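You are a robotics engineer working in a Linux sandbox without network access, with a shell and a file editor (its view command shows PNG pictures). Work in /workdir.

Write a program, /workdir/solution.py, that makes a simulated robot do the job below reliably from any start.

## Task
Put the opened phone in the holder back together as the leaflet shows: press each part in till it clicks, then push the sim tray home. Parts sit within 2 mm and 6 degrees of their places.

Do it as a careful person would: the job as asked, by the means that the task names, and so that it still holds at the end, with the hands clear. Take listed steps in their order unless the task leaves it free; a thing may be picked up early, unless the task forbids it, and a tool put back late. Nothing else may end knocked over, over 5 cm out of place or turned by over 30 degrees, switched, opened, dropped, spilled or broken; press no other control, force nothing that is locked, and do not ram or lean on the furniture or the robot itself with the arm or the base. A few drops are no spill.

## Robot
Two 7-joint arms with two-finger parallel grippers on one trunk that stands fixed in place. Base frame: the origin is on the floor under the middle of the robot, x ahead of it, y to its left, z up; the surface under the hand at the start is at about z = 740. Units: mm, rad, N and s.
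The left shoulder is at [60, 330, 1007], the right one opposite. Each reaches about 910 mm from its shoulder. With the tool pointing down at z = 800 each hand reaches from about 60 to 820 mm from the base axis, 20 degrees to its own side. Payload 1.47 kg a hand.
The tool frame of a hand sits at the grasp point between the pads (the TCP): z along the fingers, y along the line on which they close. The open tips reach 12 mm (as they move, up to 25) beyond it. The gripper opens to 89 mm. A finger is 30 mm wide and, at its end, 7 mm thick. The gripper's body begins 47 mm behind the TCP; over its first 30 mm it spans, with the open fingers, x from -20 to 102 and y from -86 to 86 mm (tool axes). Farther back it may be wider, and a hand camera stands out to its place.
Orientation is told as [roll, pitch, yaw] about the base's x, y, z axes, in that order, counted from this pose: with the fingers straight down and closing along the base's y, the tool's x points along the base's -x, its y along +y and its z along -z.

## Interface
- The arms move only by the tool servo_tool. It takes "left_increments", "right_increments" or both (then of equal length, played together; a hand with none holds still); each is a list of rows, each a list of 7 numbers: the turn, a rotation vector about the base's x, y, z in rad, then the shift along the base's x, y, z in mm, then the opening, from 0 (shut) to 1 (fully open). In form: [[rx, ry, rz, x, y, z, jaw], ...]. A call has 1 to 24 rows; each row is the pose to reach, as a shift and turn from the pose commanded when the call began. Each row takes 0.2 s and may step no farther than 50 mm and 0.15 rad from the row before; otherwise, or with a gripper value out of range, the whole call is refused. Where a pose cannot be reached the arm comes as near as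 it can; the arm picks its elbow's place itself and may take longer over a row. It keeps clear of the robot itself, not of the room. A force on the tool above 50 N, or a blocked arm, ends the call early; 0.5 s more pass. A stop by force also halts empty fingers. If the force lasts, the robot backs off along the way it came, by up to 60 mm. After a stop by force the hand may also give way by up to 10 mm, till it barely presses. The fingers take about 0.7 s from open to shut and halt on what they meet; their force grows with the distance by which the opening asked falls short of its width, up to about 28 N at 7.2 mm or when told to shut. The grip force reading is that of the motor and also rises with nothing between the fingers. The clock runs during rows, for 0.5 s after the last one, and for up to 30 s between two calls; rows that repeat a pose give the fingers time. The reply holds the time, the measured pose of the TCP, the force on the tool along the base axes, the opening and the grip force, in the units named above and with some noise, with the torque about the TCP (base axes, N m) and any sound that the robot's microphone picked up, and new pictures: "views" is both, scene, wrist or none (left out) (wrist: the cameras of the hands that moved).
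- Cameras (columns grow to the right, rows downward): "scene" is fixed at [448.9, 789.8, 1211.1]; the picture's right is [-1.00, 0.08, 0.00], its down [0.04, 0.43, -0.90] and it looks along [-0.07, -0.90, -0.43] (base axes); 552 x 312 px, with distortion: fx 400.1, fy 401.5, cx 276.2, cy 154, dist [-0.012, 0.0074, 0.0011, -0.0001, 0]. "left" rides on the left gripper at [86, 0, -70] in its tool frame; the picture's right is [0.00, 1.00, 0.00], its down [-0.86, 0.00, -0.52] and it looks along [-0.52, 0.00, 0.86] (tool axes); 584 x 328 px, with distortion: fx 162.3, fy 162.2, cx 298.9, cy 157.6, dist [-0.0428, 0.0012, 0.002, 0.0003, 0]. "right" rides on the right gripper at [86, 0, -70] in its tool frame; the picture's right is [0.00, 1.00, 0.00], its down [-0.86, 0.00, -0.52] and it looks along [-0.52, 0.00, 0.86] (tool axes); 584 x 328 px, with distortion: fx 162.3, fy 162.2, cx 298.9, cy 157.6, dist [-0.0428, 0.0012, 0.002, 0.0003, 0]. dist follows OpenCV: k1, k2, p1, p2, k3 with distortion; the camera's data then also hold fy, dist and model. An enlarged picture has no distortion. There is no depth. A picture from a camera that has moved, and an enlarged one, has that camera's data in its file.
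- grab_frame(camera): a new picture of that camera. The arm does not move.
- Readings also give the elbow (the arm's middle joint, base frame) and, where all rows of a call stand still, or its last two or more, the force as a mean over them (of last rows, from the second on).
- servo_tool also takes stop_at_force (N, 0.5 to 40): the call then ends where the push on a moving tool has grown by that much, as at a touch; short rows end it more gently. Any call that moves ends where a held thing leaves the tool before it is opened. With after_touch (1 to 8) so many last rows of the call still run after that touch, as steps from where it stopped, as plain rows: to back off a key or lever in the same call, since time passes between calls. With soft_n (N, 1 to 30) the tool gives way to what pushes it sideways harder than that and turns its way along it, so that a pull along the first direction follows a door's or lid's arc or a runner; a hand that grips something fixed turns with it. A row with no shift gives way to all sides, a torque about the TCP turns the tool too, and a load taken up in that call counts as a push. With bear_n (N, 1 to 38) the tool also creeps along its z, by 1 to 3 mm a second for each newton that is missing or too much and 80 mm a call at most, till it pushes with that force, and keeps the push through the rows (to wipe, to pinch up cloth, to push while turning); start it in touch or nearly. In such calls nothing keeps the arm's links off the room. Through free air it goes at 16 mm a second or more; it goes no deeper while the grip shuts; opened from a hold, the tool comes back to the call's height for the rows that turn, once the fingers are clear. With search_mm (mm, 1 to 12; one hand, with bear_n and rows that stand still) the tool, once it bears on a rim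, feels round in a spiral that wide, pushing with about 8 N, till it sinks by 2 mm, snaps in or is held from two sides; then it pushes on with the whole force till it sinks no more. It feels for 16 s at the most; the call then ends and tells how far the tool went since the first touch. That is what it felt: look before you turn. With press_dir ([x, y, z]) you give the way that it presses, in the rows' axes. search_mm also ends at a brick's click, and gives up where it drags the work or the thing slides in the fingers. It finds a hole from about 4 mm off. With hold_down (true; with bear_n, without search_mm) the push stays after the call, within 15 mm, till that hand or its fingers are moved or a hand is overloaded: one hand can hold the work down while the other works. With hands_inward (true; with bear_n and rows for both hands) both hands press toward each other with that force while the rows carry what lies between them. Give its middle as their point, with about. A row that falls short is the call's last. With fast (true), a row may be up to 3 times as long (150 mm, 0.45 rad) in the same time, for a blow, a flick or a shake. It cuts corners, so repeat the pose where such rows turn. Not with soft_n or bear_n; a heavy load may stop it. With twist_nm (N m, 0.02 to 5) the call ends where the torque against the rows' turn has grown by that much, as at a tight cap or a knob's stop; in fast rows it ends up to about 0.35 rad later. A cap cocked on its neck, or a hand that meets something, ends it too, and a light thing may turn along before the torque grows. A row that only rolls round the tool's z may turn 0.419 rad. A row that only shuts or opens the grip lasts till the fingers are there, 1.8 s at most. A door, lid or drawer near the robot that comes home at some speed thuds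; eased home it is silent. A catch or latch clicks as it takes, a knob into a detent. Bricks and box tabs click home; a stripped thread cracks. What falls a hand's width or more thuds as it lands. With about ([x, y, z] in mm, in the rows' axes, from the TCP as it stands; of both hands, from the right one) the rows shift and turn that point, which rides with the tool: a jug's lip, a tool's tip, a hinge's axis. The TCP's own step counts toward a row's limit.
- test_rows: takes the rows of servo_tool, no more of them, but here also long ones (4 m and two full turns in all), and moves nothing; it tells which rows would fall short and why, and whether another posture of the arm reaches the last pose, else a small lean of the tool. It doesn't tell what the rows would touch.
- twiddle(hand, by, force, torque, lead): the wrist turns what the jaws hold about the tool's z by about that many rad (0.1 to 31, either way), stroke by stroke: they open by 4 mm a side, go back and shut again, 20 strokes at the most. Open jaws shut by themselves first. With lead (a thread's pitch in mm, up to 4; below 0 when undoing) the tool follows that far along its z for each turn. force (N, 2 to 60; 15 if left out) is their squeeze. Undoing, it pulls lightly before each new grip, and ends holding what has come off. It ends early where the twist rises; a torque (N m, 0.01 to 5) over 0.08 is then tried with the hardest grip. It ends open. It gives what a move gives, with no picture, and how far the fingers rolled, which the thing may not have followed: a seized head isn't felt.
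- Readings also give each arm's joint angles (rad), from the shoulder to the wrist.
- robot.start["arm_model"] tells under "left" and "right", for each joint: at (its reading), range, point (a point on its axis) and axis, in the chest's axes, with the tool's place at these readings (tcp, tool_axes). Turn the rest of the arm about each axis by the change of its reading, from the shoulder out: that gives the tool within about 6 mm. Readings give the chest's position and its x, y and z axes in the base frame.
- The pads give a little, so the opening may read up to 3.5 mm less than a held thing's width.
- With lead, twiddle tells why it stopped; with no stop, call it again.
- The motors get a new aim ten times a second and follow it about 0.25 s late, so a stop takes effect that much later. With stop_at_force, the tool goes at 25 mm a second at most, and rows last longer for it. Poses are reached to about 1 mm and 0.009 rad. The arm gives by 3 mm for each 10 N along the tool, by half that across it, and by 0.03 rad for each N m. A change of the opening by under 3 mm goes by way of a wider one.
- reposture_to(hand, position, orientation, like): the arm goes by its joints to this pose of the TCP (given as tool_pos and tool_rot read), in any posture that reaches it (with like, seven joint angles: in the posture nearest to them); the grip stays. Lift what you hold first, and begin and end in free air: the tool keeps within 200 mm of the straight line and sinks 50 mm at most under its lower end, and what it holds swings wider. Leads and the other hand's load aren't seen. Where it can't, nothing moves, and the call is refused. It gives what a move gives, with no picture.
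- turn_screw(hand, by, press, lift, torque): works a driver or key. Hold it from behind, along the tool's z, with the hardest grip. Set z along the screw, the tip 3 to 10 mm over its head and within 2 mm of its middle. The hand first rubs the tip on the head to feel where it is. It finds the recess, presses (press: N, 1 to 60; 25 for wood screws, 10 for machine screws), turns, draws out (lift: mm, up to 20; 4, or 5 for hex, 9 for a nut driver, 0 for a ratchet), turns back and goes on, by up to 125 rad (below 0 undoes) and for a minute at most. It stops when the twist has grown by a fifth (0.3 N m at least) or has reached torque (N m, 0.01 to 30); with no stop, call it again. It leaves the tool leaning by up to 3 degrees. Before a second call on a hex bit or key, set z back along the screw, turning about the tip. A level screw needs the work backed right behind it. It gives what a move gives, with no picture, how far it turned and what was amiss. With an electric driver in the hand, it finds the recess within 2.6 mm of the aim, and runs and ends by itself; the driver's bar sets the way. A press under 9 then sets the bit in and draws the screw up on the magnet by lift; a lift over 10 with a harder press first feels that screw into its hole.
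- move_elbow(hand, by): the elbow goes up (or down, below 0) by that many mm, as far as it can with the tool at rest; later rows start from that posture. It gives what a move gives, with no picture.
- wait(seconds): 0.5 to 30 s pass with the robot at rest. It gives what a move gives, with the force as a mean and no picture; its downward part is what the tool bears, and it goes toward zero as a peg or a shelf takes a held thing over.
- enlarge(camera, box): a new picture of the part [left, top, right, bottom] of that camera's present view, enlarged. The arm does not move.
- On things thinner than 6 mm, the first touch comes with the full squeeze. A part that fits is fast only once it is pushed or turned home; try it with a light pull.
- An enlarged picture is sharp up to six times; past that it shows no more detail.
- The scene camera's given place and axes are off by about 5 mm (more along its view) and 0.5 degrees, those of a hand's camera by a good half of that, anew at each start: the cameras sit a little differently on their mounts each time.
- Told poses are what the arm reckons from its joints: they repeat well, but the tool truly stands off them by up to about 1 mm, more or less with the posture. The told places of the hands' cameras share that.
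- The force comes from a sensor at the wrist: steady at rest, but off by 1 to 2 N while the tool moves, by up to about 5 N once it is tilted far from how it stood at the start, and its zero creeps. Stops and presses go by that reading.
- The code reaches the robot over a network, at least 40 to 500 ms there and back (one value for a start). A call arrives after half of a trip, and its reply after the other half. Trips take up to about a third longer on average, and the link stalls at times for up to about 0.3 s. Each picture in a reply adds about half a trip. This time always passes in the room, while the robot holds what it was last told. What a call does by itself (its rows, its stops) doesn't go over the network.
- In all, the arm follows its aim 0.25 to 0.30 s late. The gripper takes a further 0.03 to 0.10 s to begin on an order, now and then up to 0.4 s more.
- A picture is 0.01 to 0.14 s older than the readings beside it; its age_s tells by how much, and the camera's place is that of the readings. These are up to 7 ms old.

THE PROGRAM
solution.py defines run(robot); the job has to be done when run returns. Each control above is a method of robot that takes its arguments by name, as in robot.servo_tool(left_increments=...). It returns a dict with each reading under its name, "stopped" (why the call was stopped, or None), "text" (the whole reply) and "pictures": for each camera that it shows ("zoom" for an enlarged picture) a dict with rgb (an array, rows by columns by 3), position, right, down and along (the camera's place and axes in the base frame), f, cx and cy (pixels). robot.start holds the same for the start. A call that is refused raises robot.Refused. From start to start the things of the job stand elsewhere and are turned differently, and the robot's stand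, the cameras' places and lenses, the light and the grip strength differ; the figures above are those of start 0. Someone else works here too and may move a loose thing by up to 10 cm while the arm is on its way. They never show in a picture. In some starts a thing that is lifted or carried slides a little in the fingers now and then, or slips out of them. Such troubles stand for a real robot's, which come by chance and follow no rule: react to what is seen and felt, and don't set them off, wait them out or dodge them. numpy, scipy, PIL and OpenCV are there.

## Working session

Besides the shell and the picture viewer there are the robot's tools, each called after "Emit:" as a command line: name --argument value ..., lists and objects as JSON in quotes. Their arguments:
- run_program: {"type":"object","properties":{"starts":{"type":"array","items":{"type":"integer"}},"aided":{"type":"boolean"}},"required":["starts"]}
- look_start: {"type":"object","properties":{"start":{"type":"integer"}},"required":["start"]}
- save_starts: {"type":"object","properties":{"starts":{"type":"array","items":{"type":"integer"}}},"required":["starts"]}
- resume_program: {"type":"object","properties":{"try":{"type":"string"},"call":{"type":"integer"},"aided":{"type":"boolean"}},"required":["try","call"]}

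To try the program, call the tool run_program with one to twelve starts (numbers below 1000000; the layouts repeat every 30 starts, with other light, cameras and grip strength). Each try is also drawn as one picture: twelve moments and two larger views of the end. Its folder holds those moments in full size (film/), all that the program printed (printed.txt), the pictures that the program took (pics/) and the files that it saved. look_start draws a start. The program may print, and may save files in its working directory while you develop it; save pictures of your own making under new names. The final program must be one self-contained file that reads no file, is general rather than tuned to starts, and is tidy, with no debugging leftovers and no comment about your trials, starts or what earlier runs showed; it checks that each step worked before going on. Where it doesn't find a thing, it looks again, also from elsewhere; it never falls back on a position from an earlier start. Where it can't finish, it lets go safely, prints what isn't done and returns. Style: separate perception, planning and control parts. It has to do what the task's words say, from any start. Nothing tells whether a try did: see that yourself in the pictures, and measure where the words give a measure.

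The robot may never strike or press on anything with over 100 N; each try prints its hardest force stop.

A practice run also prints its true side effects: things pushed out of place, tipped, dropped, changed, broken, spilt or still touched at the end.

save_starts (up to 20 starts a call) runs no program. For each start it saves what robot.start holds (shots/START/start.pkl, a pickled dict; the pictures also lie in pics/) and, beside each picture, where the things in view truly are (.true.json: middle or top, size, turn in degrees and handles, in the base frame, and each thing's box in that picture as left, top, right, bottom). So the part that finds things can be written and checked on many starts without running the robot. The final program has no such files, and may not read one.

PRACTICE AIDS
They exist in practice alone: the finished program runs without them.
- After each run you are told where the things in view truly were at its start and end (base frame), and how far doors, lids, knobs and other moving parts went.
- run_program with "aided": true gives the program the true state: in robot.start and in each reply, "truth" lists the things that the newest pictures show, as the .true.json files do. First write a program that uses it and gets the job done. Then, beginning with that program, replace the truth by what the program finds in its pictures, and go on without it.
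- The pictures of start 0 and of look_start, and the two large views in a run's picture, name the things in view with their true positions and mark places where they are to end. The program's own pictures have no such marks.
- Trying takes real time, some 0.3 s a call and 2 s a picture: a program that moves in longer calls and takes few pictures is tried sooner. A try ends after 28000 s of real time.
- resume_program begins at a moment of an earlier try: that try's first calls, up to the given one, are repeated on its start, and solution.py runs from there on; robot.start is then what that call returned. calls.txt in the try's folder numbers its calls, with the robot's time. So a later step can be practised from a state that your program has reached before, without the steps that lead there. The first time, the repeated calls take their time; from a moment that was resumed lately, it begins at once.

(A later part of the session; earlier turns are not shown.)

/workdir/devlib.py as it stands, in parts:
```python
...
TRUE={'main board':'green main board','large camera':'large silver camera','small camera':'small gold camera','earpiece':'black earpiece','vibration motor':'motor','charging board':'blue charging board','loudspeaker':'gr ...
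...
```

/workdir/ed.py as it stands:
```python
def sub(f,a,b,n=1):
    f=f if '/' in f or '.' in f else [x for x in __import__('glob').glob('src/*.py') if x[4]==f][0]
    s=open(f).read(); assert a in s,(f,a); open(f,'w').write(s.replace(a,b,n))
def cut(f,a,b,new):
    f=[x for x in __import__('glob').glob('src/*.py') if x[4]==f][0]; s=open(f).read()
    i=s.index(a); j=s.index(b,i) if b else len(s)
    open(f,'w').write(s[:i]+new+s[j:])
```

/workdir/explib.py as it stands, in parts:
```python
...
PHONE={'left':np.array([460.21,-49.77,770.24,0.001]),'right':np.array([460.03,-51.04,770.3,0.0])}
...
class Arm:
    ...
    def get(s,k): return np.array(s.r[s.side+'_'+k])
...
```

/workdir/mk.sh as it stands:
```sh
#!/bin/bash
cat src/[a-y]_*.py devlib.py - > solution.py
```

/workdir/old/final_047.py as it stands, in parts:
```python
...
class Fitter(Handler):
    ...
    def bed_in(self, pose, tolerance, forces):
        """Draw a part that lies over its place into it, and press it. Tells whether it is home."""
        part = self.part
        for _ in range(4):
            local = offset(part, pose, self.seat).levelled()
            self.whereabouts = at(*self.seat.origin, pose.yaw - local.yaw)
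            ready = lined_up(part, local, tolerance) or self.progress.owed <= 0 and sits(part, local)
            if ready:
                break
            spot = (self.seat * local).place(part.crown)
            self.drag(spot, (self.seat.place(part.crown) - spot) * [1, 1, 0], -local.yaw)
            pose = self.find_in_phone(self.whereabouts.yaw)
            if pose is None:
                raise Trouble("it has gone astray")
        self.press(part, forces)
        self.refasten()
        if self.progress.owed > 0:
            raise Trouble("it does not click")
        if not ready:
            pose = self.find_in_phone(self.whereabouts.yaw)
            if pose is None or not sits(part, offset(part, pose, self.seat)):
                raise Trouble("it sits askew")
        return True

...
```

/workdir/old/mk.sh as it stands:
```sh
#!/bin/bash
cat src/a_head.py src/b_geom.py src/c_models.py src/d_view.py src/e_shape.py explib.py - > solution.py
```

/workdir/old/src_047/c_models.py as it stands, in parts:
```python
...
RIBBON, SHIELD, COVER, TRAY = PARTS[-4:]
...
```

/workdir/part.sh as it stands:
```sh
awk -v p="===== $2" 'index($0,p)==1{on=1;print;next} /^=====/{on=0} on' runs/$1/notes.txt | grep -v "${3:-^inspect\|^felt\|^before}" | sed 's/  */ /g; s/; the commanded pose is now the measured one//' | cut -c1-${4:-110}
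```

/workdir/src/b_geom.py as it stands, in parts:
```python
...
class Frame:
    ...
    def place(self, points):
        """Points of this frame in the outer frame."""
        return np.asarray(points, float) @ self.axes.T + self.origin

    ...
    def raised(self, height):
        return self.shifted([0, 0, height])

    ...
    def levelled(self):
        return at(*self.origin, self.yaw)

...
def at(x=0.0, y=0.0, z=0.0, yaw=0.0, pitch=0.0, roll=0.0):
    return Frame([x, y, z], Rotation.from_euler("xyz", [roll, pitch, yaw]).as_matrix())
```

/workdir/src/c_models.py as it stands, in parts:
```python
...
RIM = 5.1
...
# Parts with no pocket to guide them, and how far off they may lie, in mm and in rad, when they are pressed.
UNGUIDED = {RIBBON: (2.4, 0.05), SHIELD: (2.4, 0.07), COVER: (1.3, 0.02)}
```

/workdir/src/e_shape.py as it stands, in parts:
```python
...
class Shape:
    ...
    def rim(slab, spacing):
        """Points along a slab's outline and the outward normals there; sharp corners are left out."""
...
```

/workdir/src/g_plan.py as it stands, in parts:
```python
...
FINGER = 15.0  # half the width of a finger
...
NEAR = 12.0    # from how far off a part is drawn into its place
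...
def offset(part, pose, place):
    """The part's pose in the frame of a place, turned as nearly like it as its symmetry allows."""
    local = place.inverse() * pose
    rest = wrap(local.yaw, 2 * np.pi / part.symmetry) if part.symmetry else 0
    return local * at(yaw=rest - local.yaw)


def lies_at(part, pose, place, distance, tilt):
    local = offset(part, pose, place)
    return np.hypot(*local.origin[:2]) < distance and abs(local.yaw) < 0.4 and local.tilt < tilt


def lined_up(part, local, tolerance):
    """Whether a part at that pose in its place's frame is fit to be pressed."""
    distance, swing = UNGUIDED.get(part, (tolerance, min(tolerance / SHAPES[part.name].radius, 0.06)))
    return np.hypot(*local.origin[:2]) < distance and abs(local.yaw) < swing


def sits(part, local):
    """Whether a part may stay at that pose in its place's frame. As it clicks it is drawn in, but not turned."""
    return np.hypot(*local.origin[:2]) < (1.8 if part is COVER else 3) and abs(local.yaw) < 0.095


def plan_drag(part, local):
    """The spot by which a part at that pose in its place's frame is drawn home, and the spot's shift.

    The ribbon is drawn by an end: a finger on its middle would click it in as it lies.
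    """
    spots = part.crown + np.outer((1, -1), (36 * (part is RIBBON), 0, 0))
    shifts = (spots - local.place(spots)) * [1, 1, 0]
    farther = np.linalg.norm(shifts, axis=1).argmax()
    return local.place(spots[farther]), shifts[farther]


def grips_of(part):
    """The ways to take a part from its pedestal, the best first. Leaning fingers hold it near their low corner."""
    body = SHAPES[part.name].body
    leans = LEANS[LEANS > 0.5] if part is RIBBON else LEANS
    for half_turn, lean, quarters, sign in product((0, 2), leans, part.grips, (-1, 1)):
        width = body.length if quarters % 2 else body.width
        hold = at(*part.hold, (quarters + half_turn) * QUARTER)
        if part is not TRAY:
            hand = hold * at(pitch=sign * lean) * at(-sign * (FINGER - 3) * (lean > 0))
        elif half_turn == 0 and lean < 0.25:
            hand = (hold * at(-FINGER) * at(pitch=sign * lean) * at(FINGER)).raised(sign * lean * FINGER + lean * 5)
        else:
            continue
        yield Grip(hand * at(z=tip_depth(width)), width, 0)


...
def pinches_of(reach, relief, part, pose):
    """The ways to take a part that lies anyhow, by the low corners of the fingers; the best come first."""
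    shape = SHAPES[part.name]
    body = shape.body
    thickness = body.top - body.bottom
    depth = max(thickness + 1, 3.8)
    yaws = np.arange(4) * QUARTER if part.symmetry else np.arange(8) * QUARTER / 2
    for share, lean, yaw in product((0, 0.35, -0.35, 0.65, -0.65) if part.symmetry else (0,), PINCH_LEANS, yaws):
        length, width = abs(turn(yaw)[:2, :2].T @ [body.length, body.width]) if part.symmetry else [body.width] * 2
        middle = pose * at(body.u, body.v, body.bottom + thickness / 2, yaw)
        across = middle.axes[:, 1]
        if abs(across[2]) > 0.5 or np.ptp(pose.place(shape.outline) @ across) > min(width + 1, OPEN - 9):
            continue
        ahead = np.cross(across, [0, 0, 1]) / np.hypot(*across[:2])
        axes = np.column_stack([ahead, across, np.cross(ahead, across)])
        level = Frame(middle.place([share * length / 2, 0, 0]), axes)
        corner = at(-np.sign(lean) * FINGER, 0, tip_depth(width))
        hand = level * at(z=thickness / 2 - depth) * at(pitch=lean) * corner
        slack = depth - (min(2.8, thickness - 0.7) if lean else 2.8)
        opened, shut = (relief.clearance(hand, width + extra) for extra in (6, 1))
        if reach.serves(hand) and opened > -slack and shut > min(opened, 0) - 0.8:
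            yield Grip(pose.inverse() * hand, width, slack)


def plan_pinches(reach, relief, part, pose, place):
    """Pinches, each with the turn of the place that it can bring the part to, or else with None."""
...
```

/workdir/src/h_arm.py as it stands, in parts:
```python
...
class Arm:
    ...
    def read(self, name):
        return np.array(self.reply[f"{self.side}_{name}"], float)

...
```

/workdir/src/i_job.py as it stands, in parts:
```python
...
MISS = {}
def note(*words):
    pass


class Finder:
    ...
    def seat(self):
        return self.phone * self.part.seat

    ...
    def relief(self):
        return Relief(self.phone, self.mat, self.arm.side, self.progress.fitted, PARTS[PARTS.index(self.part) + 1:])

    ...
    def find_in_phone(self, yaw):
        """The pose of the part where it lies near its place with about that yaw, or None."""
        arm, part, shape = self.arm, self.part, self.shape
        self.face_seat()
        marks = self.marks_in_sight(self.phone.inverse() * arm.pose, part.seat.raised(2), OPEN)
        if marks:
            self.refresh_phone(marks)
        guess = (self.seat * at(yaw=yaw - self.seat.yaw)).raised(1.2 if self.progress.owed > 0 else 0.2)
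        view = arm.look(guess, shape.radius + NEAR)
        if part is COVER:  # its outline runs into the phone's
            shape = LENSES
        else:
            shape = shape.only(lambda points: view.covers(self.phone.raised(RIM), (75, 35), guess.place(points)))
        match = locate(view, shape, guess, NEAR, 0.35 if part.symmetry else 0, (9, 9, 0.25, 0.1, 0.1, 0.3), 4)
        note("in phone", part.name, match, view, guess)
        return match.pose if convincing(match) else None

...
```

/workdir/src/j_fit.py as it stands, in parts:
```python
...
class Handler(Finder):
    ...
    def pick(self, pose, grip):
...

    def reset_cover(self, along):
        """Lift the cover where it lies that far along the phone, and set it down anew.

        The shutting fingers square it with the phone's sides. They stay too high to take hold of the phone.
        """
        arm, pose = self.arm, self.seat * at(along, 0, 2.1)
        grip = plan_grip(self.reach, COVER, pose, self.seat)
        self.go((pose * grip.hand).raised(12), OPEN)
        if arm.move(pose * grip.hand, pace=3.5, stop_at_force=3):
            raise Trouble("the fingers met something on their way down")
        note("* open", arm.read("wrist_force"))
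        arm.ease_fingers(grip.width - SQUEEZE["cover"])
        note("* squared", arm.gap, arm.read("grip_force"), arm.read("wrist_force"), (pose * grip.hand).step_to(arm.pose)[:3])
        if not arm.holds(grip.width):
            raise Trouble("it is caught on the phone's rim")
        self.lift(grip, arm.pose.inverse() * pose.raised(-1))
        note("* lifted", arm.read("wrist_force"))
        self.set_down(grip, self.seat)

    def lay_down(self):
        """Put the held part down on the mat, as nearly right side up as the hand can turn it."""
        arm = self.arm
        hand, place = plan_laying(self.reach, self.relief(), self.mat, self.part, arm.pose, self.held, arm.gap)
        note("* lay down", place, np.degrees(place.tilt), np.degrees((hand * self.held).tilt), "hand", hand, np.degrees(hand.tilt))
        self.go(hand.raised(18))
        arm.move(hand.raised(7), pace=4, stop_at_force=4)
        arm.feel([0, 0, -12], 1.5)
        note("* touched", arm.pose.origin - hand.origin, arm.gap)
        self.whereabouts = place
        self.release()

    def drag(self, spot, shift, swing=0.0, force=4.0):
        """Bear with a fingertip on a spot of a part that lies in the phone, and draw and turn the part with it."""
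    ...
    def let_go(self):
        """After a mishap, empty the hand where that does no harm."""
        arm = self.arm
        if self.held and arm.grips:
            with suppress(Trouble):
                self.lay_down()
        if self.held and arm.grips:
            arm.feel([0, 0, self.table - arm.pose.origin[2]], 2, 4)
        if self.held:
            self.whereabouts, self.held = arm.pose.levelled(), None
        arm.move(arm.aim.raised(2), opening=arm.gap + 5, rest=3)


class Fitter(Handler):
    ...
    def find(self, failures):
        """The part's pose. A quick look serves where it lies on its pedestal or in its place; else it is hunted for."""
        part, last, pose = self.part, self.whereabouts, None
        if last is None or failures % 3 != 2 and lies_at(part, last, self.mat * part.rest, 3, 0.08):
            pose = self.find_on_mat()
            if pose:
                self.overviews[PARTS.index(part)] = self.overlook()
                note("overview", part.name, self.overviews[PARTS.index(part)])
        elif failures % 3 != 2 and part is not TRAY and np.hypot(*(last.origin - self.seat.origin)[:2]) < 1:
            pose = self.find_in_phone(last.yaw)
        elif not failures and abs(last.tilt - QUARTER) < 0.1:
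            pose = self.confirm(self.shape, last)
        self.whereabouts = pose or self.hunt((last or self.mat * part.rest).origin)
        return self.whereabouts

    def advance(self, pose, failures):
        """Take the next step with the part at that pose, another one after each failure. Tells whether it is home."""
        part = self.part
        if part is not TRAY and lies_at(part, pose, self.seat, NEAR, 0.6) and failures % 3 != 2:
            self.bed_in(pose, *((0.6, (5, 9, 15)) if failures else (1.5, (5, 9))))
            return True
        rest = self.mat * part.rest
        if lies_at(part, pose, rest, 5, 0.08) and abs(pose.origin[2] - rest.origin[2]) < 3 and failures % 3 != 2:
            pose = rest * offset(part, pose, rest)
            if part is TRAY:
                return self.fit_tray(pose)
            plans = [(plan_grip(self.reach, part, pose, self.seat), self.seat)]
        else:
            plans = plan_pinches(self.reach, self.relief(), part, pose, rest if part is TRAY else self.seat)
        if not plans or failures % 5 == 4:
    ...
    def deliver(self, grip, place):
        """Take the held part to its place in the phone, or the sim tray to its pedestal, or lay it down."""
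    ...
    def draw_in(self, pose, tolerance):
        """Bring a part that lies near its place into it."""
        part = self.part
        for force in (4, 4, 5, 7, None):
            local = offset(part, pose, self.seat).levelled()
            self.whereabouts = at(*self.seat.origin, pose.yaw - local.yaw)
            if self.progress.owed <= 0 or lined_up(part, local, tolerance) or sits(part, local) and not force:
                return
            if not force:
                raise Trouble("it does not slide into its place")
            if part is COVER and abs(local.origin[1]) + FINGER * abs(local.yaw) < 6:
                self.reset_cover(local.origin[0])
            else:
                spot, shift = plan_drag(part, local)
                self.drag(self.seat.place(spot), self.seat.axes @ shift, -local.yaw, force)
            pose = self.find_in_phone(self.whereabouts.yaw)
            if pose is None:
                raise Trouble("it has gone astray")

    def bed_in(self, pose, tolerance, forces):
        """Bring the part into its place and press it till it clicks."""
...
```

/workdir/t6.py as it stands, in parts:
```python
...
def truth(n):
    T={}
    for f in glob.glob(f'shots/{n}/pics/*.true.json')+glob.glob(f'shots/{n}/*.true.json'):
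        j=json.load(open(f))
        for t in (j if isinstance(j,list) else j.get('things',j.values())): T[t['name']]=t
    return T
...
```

```bash
cd /workdir; for s in 402 403 405 409 412 417 418 419; do echo "## $s"; ./part.sh 050_start$s cover "^inspect\|^felt\|^before\|^overview\|^grip\|^suspect\|^confirm\|^hunt\|^=====\|unwind\|^\* open\|^\* lifted\|^in hand\|^down\|^--\|^survey" 100 | sed 's/cover //; s/\] s[01].* c[01]\...//; s/^\* true \(\[[^]]*\]\).*/T\1/; s/^\* squared \([0-9.]*\) \([0-9.]*\).*/sq \1 \2/; s/^in phone //; s/\(\[ *[^ ]* [^ ]* [^ ]*\) [^ ]* [^ ]* \([^ ]*\) *#/\1 \2]#/' | head -42 | tr '\n' '|' | sed 's/|\* MISS/\nMISS/g'; echo; done
```

```text
## 402
approach [-0.6 -0.4 1.5 -0. 0.1 0.1 [0.34 0.73 0.04] #37|[ 0.2 -0.7 -0. 0.1]#42|T[0. 0. 4. 0.]|sq 74.70 12.4
MISS [-3.85 3.19]|[-3.6 2.7 -0. 0.3]#44|T[-4. 3. 3. 0.]|sq 72.30 3.1|RETRY it is caught on the phone's rim|[-3.7 2.3 -0. 0.2]#45|T[-4. 2. 3. 0.]|sq 75.90 13.0|[-0. -0.3 -0. 0.1]#47|T[0. 0. 4. 0.]|sq 75.30 13.0
MISS [-1.47 1.36]|[-3. 1.7 -0. -0.4]#49|T[-3. 2. 4. -1.]|sq 74.70 13.1|[ 0.1 -0.2 -0. 0.3]#51|T[0. 0. 4. 0.]|sq 74.70 12.3
MISS [-2.21 -1.56]|[-2.5 -3.1 -0. 0.5]#53|T[-3. -3. 2. 0.]|sq 75.90 12.8|RETRY it did not stay in the fingers|mat [ 0.2 -0.3 -0. 0. 0. 0.1|blot 1.04 [711.02 -73. 747.89]|blot 0.73 [ 634.67 -123.38 747.89]|* both [655.1 -99.7 775.8 179.8 36.91 0.02|* found [-3.72 1.14 39.31] tilt 0 err [-2. 0. 2.] true tilt 3 428s|* pinch 10 0.02 [655.14 -99.66 791.81 -0.22] to [ 658.86 -100.8 772.19 -0.05]|* pinch short by 0.19 slack 1.20|RETRY it did not stay in the fingers|mat [ 0.6 -0.6 -0. 0. 0. 0.1|blot 1.00 [710.08 -80.23 747.89]|blot 0.58 [ 636.19 -123.77 747.89]|* both [ 655. -101.9 773.9 -1.5 34.98 2.83|* found [-3.84 -1.26 37.37] tilt 3 err [-1. -1. 0.] true tilt 3 445s|sq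 72.90 4.4|RETRY it did not stay in the fingers|
## 403
approach [-0.6 0.1 -0.4 0. -0. -0.  [ 0.63 0.84 -0.04] #45|[ 0.3 0.3 -0. -0.]#50|T[0. 0. 4. 0.]|sq 75.20 7.8
MISS [1.59 2.18]|[ 0.2 2.7 -0. -0.2]#52|T[0. 2. 4. 0.]|sq 76.00 9.9|[ 0.2 -0.6 -0. -0.]#54|T[0. 0. 4. 0.]|sq 74.80 10.5
MISS [2.32 1.39]|[ 2. 2.4 0. -0.1]#56|T[2. 2. 4. 0.]|sq 75.60 13.2|[ 0.2 0.1 -0. -0.]#58|T[0. 0. 4. 0.]|sq 75.20 10.9
MISS [-2.22 -2.7 ]|[-2.6 1.5 -0. 0.1]#60|T[-3. 2. 3. 0.]|sq 75.20 10.9|[ 0. 0.2 -0. 0.]#62|T[0. 0. 4. 0.]|sq 74.80 10.6
MISS [ 2.88 -1.98]|[ 1.9 -1. 0. -0.2]#64|T[ 2. -2. 5. 0.]|sq 74.80 10.6|[ 0.1 -0.1 -0. 0.]#66|T[0. 0. 4. 0.]|press 3 1.47 1| ! heard: snap|press 5 0.37 0|[ 0.1 -0.2 -0. 0.]#67|T[0. 0. 3. 0.]|The phone is back together.|
## 405
approach [-1. -0. -0.3 -0. -0. -0.  [0.44 0.31 0.04] #55|[-0.3 -0.7 -0. -0.]#60|T[-1. 0. 4. 0.]|sq 74.80 10.6
MISS [ 1.24 -3.27]|[ 0.7 -3.9 -0. 0.6]#62|T[ 1. -4. 4. 1.]|sq 75.70 12.7|[ 0.1 -0.5 -0. 0.1]#64|T[0. 0. 4. 0.]|sq 74.80 10.6
MISS [-1.18 -1.61]|[-1.8 -3.4 -0. 0.2]#66|T[-2. -3. 4. 0.]|sq 75.70 12.5|[-1.7 -1.2 0. 0.3]#68|T[-2. -2. 4. 1.]|sq 77.60 11.8|RETRY it is caught on the phone's rim|[-0.1 -3.1 -0. -0.3]#69|T[ 0. -3. 4. 0.]|sq 76.00 8.9|[ 0.4 -2.2 0. 0.7]#71|T[ 0. -3. 4. 0.]|sq 77.60 13.1|RETRY it is caught on the phone's rim|mat [-1.2 -0.1 -0. 0. 0. 0.1|blot 1.00 [577.64 -73.04 748.28]|blot 0.98 [ 464.91 -146.57 748.28]|* both [ 510.7 -101.4 775.8 -0.2 36.55 1.08|* found [ 1.11 -1.6 38.95] tilt 1 err [1. 1. 0.] true tilt 1 509s|* pinch 45 48.01 [ 508.14 -101.82 797.35 179.39] to [509.63 -99.88 772.58 -0.17]|* pinch short by -0.94 slack 1.70|[ 0. -0.5 -0. 0.1]#78|T[0. 0. 4. 0.]|sq 74.80 10.8
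MISS [-0.07 -3.5 ]|[ 0.3 -3.9 -0. 0.2]#80|T[ 0. -3. 2. 0.]|sq 76.00 13.3| ! heard: snap| ! heard: pop|
## 409
approach [-0.7 -0.6 0.8 0. 0. 0.1 [ 0.52 0.92 -0.02] #37|[ 0.7 0.1 -0. 0.]#42|T[0. 0. 4. 0.]|sq 74.80 11.0
MISS [4.63 1.89]|[ 5.4 2.8 0. -0.4]#44|T[5. 2. 5. 0.]|sq 74.80 10.6|[ 0.9 0.2 -0. -0.1]#46|T[0. 0. 4. 0.]|sq 74.80 10.6
MISS [-4.26 2.61]|[-3. 3.1 -0. 0.3]#48|T[-3. 3. 3. 0.]|sq 76.00 9.6|RETRY it did not stay in the fingers|mat [-0.5 -0.1 -0. 0. 0. 0. |blot 1.13 [668.44 49.15 748.34]|blot 0.76 [672.52 -20.06 748.34]|* both [655.2 2.6 773.3 -0.1 34.00 0.02|* found [-4.75 2.79 36.4 ] tilt 0 err [-1. 1. 1.] true tilt 1 346s|sq 76.00 13.0|[ 0.5 -0.7 0. -0.9]#54|T[0. 0. 4. 0.]|sq 75.20 10.4
MISS [5. 0.14]|[ 6.1 -0.2 -0. 0.1]#56|T[ 6. -1. 4. 0.]|sq 74.80 9.8|[ 0.9 0.3 -0. 0.2]#58|T[0. 0. 4. 0.]|sq 75.20 10.4
MISS [-1.55 3.14]|[-1. 3.6 -0. 0.]#60|T[-2. 3. 4. 0.]|sq 75.60 13.3|[ 0.6 -0.2 -0. 0.]#62|T[ 0. -1. 4. 0.]|press 3 1.38 1| ! heard: snap|press 5 0.38 0|[ 0.7 0.2 -0. 0.1]#63|
## 412
approach [-0.6 0.5 0.1 0. -0. 0.  [0.2 0.38 0.16] #42|[ 0. -0.7 -0. -0.1]#47|T[0. 0. 4. 0.]|sq 74.80 10.2
MISS [1.75 2.05]|[ 0.6 -0. -0. -0.1]#49|T[ 0. -1. 4. 0.]|sq 74.80 10.6
MISS [4.9 1. ]|RETRY it left the fingers|mat [-0.4 -0.3 -0. 0. 0. -0. |blot 0.87 [ 625.41 -140.78 749.37]|blot 0.43 [ 516.54 -115.6 749.37]|* both [ 562.7 -150.1 773.1 0.4 32.72 0.02|* found [ 3.74 -0.98 35.12] tilt 0 err [-1. -0. 1.] true tilt 0 331s|sq 75.20 10.5|[-3.5 -1.3 -0. 0.2]#56|T[-4. -1. 4. 0.]|sq 74.80 10.9|[ 0.4 0.1 -0. -0.1]#58|T[0. 0. 4. 0.]|sq 74.80 8.7
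MISS [ 2.69 -0.22]|[ 3. -0.8 -0. 0.5]#60|T[ 3. -1. 4. 1.]|sq 75.20 11.2|[-0.1 -0.8 -0. -0.2]#62|T[0. 0. 4. 0.]|sq 75.20 10.9
MISS [1.91 0.59]|[ 2.4 -0.5 -0. -0.1]#64|T[2. 0. 4. 0.]|sq 74.80 7.7|[-0.1 -0.4 -0. -0.1]#66|T[0. 0. 4. 0.]| ! heard: snap|press 3 0.62 0|[ 0. -0.6 -0. -0.]#67|T[0. 0. 3. 0.]|The phone is back together.|
## 417
approach [-0.3 0.7 0. 0. 0.1 0.1 [0.56 1.01 0. ] #40|[-2.8 -0.8 -0. 0.4]#45|T[-3. -1. 4. 0.]|sq 74.80 9.0|[-0.3 -0.7 -0. 0.3]#47|T[-1. -1. 4. 0.]|sq 74.80 9.6
MISS [-2.11 1.68]|[-2.6 1.3 0. 0.1]#49|T[-3. 1. 5. 0.]|sq 74.80 11.8|[-0.4 -1. -0. 0.4]#51|T[-1. -1. 4. 0.]|sq 74.80 8.8
MISS [-2.54 -0.92]|[-3.6 -1.4 0. 0.1]#53|T[-4. -1. 4. 0.]|sq 75.30 11.2|[-0.2 -0.2 -0. 0.1]#55|T[0. 0. 4. 0.]|sq 75.30 8.6
MISS [ 3.43 -0.71]|[ 3.1 -1.1 -0. 0.6]#57|T[ 3. -1. 3. 0.]|sq 75.30 9.1|[-0.4 -0.7 0. 0.3]#59|T[-1. -1. 4. 0.]|sq 74.80 9.3
MISS [-0.93 -2.53]|[ 1.3 -3.5 -0. 0.3]#61|T[ 1. -3. 4. 0.]|sq 75.90 8.3|[ 0.3 -0.8 0. 0.2]#63|T[ 0. -1. 4. 0.]|press 3 1.54 1| ! heard: snap|press 5 0.24 0|[ 0.6 -0.6 -0. 0.4]#64|T[0. 0. 3. 0.]|The phone is back together.|
## 418
approach [-1.1 0. 0.7 0. 0. -0.  [ 0.45 0.12 -0.03] #37|[ 0.2 0.5 -0. -0.]#42|T[0. 0. 4. 0.]|sq 75.20 10.4
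MISS [-2.28 -2.66]|[-1.6 -2.7 -0. 0.2]#44|T[-2. -3. 4. 0.]|sq 75.60 13.2|[ 0.1 0.2 0. -0.]#46|T[ 0. -6. 3. 0.]|sq 74.00 5.1|RETRY it did not stay in the fingers|[ 9.2 11.5 0. 17.2]#47|T[ 0. -5. 4. 0.]|mat [-0.5 1.2 -0. 0. 0. 0.1|blot 1.17 [ 501.99 -157.54 749.67]|blot 0.35 [ 555.77 -336.98 749.67]|* both [ 461.1 -153.8 774.7 -0.  34.02 2.66|* found [ 0.11 -4.47 36.42] tilt 3 err [1. 1. 1.] true tilt 2 367s|sq 72.80 4.6|RETRY it did not stay in the fingers|mat [-1. 1.1 -0. 0. 0. 0.1|blot 1.18 [ 519.49 -148.19 749.67]|blot 0.92 [ 405.59 -123.6 749.67]|* both [ 460.8 -152. 772.9 -0.  32.25 0.03|* found [-0.14 -2.51 34.65] tilt 0 err [1. 1. 1.] true tilt 0 383s|* shoved [-45. 0.01 0. ] [-45.36 0.28 0.56] [-0.3 -0.1 -0.5]|mat [-0.9 1. -0. 0. 0. 0.1|blot 1.11 [ 518.3 -150.57 749.67]|blot 0.93 [ 405.4 -124.24 749.67]|* both [ 460.8 -152.3 773. 0.1 32.35 0.04|* found [-0.1 -2.85 34.75] tilt 0 err [1. 1. 1.] true tilt 0 406s|sq 74.80 10.6
MISS [0.18 5. ]|[ 0.3 4.5 -0. 0.4]#61|T[0. 5. 4. 0.]|sq 74.80 10.3|[-0.1 0.3 -0. -0.1]#63|T[0. 0. 4. 0.]|sq 74.80 10.5
MISS [ 0.02 -5. ]|[ 0. -4.7 -0. -0.4]#65|
## 419
approach [-0.3 0.6 0.1 0. 0.1 0.  [0.38 0.65 0.11] #37|[-0. -0.3 -0. -0.]#42|T[0. 0. 4. 0.]|sq 75.20 12.9
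MISS [1.65 4.72]|[ 1.9 5.2 0. -0.1]#44|T[2. 5. 5. 0.]|sq 74.10 8.8| ! stopped in row 4 (right hand): the held thing left the tool [ 0.71 1.85 -12.04 -0. -0. 0. ] 71.30|RETRY it left the fingers|mat [-0. 0.4 -0. 0. 0. -0.1|blot 1.22 [625.35 -33.25 748.33]|blot 0.41 [ 612.81 -126.06 748.33]|* both [611.4 -48.5 774.5 0.8 35.17 2.90|* found [ 1.92 1.75 37.57] tilt 3 err [-1. -0. -0.] true tilt 3 325s|sq 75.20 13.4|[ 0.3 0.2 -0. -0.2]#50|T[0. 0. 4. 0.]|sq 74.80 13.4
MISS [2.47 1.08]|[ 0.3 0.3 -0. 0.2]#52|T[0. 0. 4. 0.]|sq 74.80 12.9
MISS [ 2.29 -4.44]|[ 2. -4.8 0. -0.3]#54|T[ 2. -5. 5. 0.]|sq 73.60 3.6|RETRY it did not stay in the fingers|mat [ 0.1 -0.2 -0. 0. 0. -0. |blot 1.18 [675.31 -21.8 748.33]|blot 1.06 [596.05 -92.34 748.33]|* both [609.7 -51.9 775.4 0.4 36.03 3.30|* found [ 0.18 -1.91 38.43] tilt 3 err [-1. -0. 1.] true tilt 3 399s|* pinch 25 38.10 [611.07 -53.06 796.97 179.36] to [609.55 -50.15 772.63 0.15]|* pinch short by 0.40 slack 1.70|[ 0.3 -0.3 -0. -0.1]#61|T[0. 0. 4. 0.]|sq 74.80 13.6
MISS [ 4.97 -0.57]|[ 5.2 -2.8 -0. -0.3]#63|T[ 5. -3. 4. 0.]|sq 75.70 13.0|
```

```bash
cd /workdir; for d in runs/042_* runs/046_* runs/049_* runs/050_*; do s=$(basename $d); m=$(grep -a "^\* MISS" $d/notes.txt | head -1 | sed 's/  */ /g' | cut -d'[' -f3 | cut -d']' -f1); echo "$s $(./part.sh $s ribbon '^inspect\|^felt\|^before\|^approach\|^overview\|^=====' 100 | awk '/^grip/&&!g{g=$2" "$3" "$4} /^in hand/&&!h{h=$0} /^down/&&!p{d=$NF;n++} /^in phone/&&!p{p=$0} END{print g,"|",h,"|",n,d,"|",p}' | sed 's/in hand ribbon//; s/in phone ribbon//; s/ s[01]\... c[01]\... #[0-9]*//g') | $m"; done 2>/dev/null; ./part.sh 050_start417 cover XXX 120 | head -12
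```

```text
042_start121 12.00 7.6 30 |  [-0. 0.1 -0.3 1.8 0. 0. ] | 4 2.34 |  [-0.4 2. 0. -2. -0.4 9.4] | 
042_start124 11.90 4.5 30 |  [-0.2 -0.1 0.3 3. 0.2 0.1] | 4 2.49 |  [ 0.6 -0.2 0. -1.1 -0.5 -0. ] | 
042_start127 11.80 9.7 30 |  [-0.3 0.2 0.3 5.5 -0. 0. ] | 1 4.05 |  [ 0.5 -0.2 0.1 -0.3 -0.2 0.8] | 
042_start130 12.00 9.7 30 |  [ 0.2 0.2 0.5 7. -0.8 0.1] | 1 3.84 |  [ 2.5 0.2 0. -3.3 1.1 -1.5] | 
042_start139 11.90 7.8 30 |  [ 0.4 0. 0.1 0.4 -1. -0.2] | 1 2.25 |  [ 0.1 -0.1 0. 0.2 -0. 0.4] | 
042_start147 12.00 10.4 30 |  [ 0.2 0.2 -0.1 -1.9 -0. 0. ] | 1 2.33 |  [ 1.2 0.8 0.2 0.1 -0.5 -0.1] | 
046_start12 12.00 8.5 30 |  [ 0.7 0.2 0.1 -1.2 0.1 0.1] | 1 2.23 |  [ 0. 0.3 0. -0.5 -0.7 2.3] | 
046_start122 11.90 9.9 30 |  [ 0. 0.3 -0.2 2.4 -0.1 0.1] | 4 2.27 |  [ 0.4 0.2 0.2 0. -0.2 -0. ] | 
046_start128 12.00 10.7 30 |  [ 0.1 -0.2 0.6 -5. -0.8 -0.4] | 2 4.39 |  [ 0.1 0.5 0.1 1.6 -0.4 -4.1] | 
046_start129 12.00 10.0 30 |  [-3.8 -0. 0.2 -6.6 -1.8 0.3] | 4 3.84 |  [ 3.7 -0. -0.2 -0.4 0.4 0.9] | 
046_start130 12.00 7.7 30 |  [-1. 0.3 -0.2 0.8 0. 0. ] | 3 2.24 |  [ 0.5 0.5 0.1 -0.3 -0.1 0. ] | 
046_start138 12.00 9.3 30 |  [-0.3 0.1 0.4 5.8 -0.1 -0. ] | 1 3.40 |  [ 0.5 -0.1 0.1 -0.6 -0.4 3.5] | 
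046_start140 12.10 6.2 30 |  [-0. -0.1 -0.2 3.8 -0.1 -0.1] | 2 3.33 |  [ 0.2 -0.2 0.1 -0.3 -0.3 1.3] | 
046_start142 12.00 7.0 30 |  [-0.6 0.2 0.1 0.2 -0.5 0.5] | 1 1.85 |  [ 0.1 0.4 0.1 0.7 -0.3 -0.7] | 
046_start143 11.90 10.3 30 |  [-0.4 -0.3 1. 1.1 -0.2 -0.1] | 1 2.83 |  [ 0.2 0.2 0.2 -0.1 -0.5 0.2] | 
046_start146 12.00 6.7 30 |  [-0.1 0. 0.5 0. -1. 0.1] | 1 3.04 |  [ 0.4 -0.3 0.1 -0. -0.4 0.5] | 
049_start300 12.00 7.6 30 |  [-0.3 0.2 0. -1. -0.1 -0. ] | 4 2.79 |  [ 0.1 -0.1 0. -0.1 -0.4 -10.9] |  0.83 1.98 0. -0.19
049_start301 12.00 10.3 30 |  [-0.3 -0.1 0.1 -0.2 -1.3 0. ] | 1 0.86 |  [-0.4 -0.2 0.1 -0.9 0.5 -9.6] | -0.9 -0.21 0. -0.17
049_start303 12.10 11.0 30 |  [ 0.5 0.2 0.6 -2.4 -0.8 0. ] | 1 3.26 |  [ 0.4 0.3 0.1 0.5 -0.4 -13.5] | -0.06 0.27 0. -0.25
049_start304 12.10 7.0 30 |  [ 0.3 0.1 0.3 0.5 -0.8 0. ] | 2 2.84 |  [ 0.4 0.3 0.1 0.9 -0.5 -11.6] |  0.59 -0.33 0. -0.2 
049_start305 11.90 8.4 30 |  [ 0.6 0.2 0.7 9.3 -1. -0.2] | 2 4.83 |  [ 0.6 -0.1 0.1 -0.4 -0.6 -0.8] | -0.99 1.31 0. 0.13
049_start306 12.10 7.0 30 |  [-0.1 0.3 0.3 -0. -0.8 -0. ] | 1 2.68 |  [ 12.8 -10.8 -0. -10.2 2. -14.4] |  1.09 -1.34 0. -0.23
049_start308 11.90 10.6 30 |  [ 0.3 0.1 0.6 1.6 -0.9 0. ] | 1 3.16 |  [ 0.3 0.2 0.1 -0. -0.5 -12.4] | -0. 0.03 0. -0.21
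049_start310 11.90 10.7 30 |  [ 0.2 -0.1 0.3 -3.7 0. -0. ] | 1 3.04 |  [ 0.1 0.4 0. -0.3 -0.4 12.2] | -0.61 0.6 0. 0.21
049_start311 12.00 9.1 30 |  [ 0.5 0.1 0.3 -2.3 -0.9 0.1] | 3 2.72 |  [ 1.3 -1.5 0.1 -0. -0.1 -7.4] |  1.92 -0.77 0. -0.14
049_start314 12.00 7.7 30 |  [-0.1 0.1 0.2 0.9 -0.1 -0.1] | 4 1.85 |  [ 0.6 0.5 0.1 1. -0.4 -5.8] | -0.31 0.14 0. -0.11
050_start402 12.00 8.0 30 |  [-0.1 -0. 0.4 -2.1 -0.1 -0. ] | 1 2.49 |  [ 0.1 0.1 0.1 -0.1 -0.3 3.7] | 
050_start403 12.00 9.9 30 |  [ 0.3 -0. 0.5 -5.3 -0.8 0.1] | 1 3.59 |  [ 2.1 -0.4 0.1 -0.2 -0. -9.8] | 
050_start405 12.00 10.5 30 |  |   |  | 
050_start409 12.00 10.4 30 |  [-0.5 0.1 0.8 2.7 -0.1 0. ] | 1 2.63 |  [ 0.2 -0.3 0. -0.6 -0.3 2.9] | 
050_start412 12.00 7.1 30 |  [ 0.7 -0.2 0.3 -3. -0.7 0.8] | 1 3.29 |  [ 2.9 -0.1 0.1 0.5 -0.6 -13.6] | 
050_start417 12.00 4.3 30 |  [-0.4 -0.1 0.5 3.7 -0.2 0. ] | 4 3.33 |  [-1.2 -2.5 0. -0.2 -0.1 12.2] | 
050_start418 12.00 10.1 30 |  [-0. 0.3 0.4 -1. -0.2 -0. ] | 4 3.01 |  [-0.1 0.5 0.1 -0.4 -0.4 10.6] | 
050_start419 12.00 6.7 30 |  [-0.4 0.1 0.5 -0.4 -0.5 0.1] | 4 2.93 |  [-1.4 -1.3 0.1 -0.1 -0.4 8.7] | 
===== cover 438/259s
approach cover [-0.3 0.7 0. 0. 0.1 0.1] s0.74 c0.80 [0.56 1.01 0. ] #40
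inspect cover [-0.3 -0.3 -0.2 -0. 0. 0.1] s0.90 c0.92 #41
felt 17.94 seen 17.45
overview cover #42
before grip cover [ 0.5 0.6 -0. 0. 0. 0. ] s0.89 c0.91 #43
grip 74.80 9.1 0
in hand cover [ 0.4 -0.8 -0. -1. -0.1 0.2] s0.74 c0.87 #44
down True [ 1.08 0.24 -0. ] 2.75
down True [ 1.18 -0.06 -0. ] 5.15
down True [ 0.88 -0.06 -0. ] 4.36
down True [-0.02 0.14 -0. ] 3.25
```

```bash
cd /workdir
cat > t2.py <<'E'
from ed import *
cut('j','    def reset_cover(','    def lay_down(','')
cut('g','def plan_drag(','def grips_of(','')
sub('c','{RIBBON: (2.4, 0.05), SHIELD: (2.4, 0.07), COVER: (1.3, 0.02)}','{RIBBON: (2.4, 0.075), SHIELD: (2.4, 0.075), COVER: (1.4, 0.02)}')
sub('j','''            if part is COVER and abs(local.origin[1]) + FINGER * abs(local.yaw) < 6:
                self.reset_cover(local.origin[0])
            else:
                spot, shift = plan_drag(part, local)
                self.drag(self.seat.place(spot), self.seat.axes @ shift, -local.yaw, force)
''','''            spot = (self.seat * local).place(part.crown)
            self.drag(spot, (self.seat.place(part.crown) - spot) * [1, 1, 0], -local.yaw, force)
''')
sub('j','''        if part is not TRAY and lies_at(part, pose, self.seat, NEAR, 0.6) and failures % 3 != 2:
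            self.bed_in(pose, *((0.6, (5, 9, 15)) if failures else (1.5, (5, 9))))
            return True
''','''        if part is not TRAY and lies_at(part, pose, self.seat, NEAR, 0.6):
            if self.progress.owed <= 0 or failures % 3 != 2 and fit_to_bed(part, offset(part, pose, self.seat)):
                self.bed_in(pose, *((0.6, (5, 9, 15)) if failures else (1.5, (5, 9))))
                return True
''')
sub('g','def sits(part, local):','''def fit_to_bed(part, local):
    """Whether a finger may bring the part home from that pose in its place's frame; else it has to be taken up again.

    Under a finger the ribbon would click in askew, and the cover would catch on the phone's rim.
    """
    return part not in (RIBBON, COVER) or lined_up(part, local, 0)


def sits(part, local):''')
sub('g','''        slack = depth - (min(2.8, thickness - 0.7) if lean else 2.8)
''','''        slack = depth - (min(2.8, thickness - 0.7) if lean else 2.8)
        if part is COVER and lies_at(part, pose, relief.phone, 60, 0.15) and abs(relief.phone.read(pose.origin)[1]) < 6:
            hand = hand.raised(relief.phone.origin[2] + RIM - 0.7 - hand.place(-corner.origin)[2])  # spare the phone
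''')
sub('j','''            self.whereabouts, self.held = arm.pose.levelled(), None''','''            self.whereabouts, self.held = (arm.pose * self.held).levelled(), None''')
sub('j','''np.hypot(*(last.origin - self.seat.origin)[:2]) < 1:''','''lies_at(part, last, self.seat, NEAR, 0.1):''')
E
python t2.py
cat > tail_c.py <<'E'
# ribbon/cover experiment: set down off its place on purpose, let the program mend it, pinch again, repeat; press at the end
import random
_F2=Fitter; ROUNDS={'ribbon':4,'cover':4}
class Fitter(_F2):
    def truly(s,tag):
        r=s.arm.robot.grab_frame(camera=s.arm.side).get('truth',[])
        g=lambda n:next((np.array(t['centre']+[t['yaw']]) for t in r if n in t['name']),np.full(4,np.nan))
        note('* true',tag,g(TRUE[s.part.name])-g('opened teal phone')-[*s.part.seat.origin[:2],0,0],g('opened teal phone'))
    def find_in_phone(s,yaw):
        p=super().find_in_phone(yaw)
        if s.part is COVER: s.truly('')
        return p
    def set_down(s,grip,place):
        if getattr(s,'miss',None): place=place*at(*s.miss); note('* MISS',np.array(s.miss)); s.miss=None
        super().set_down(grip,place)
    def advance(s,pose,failures):
        n=s.part.name
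        if ROUNDS.get(n) and s.progress.owed>0 and lies_at(s.part,pose,s.seat,NEAR,.6) and fit_to_bed(s.part,offset(s.part,pose,s.seat)):
            ROUNDS[n]-=1; a=rnd.uniform(0,6.28); r=rnd.choice((2,2.7,3.5,5))
            s.miss=(r*np.cos(a),r*np.sin(a)) if n=='cover' else (rnd.uniform(-2,2),rnd.uniform(-2,2),0,rnd.choice((-1,1))*rnd.uniform(.1,.27))
            note('-- round'); grip,place=plan_pinches(s.reach,s.relief(),s.part,pose,s.seat)[0]
            s.pick(pose,grip); s.deliver(grip,place); return False
        return super().advance(pose,failures)
_run2=run
def run(robot):
    global rnd
    rnd=random.Random(int(robot.start['pictures']['left']['rgb'].astype(int).sum()))
    _run2(robot)
E
(cat tail_t.py tail_c.py; echo "LIMIT=1100; ATTEMPTS=16; ONLY=['main board','charging board','battery','ribbon','cover']") | ./mk.sh
```

```text
(no output)
```

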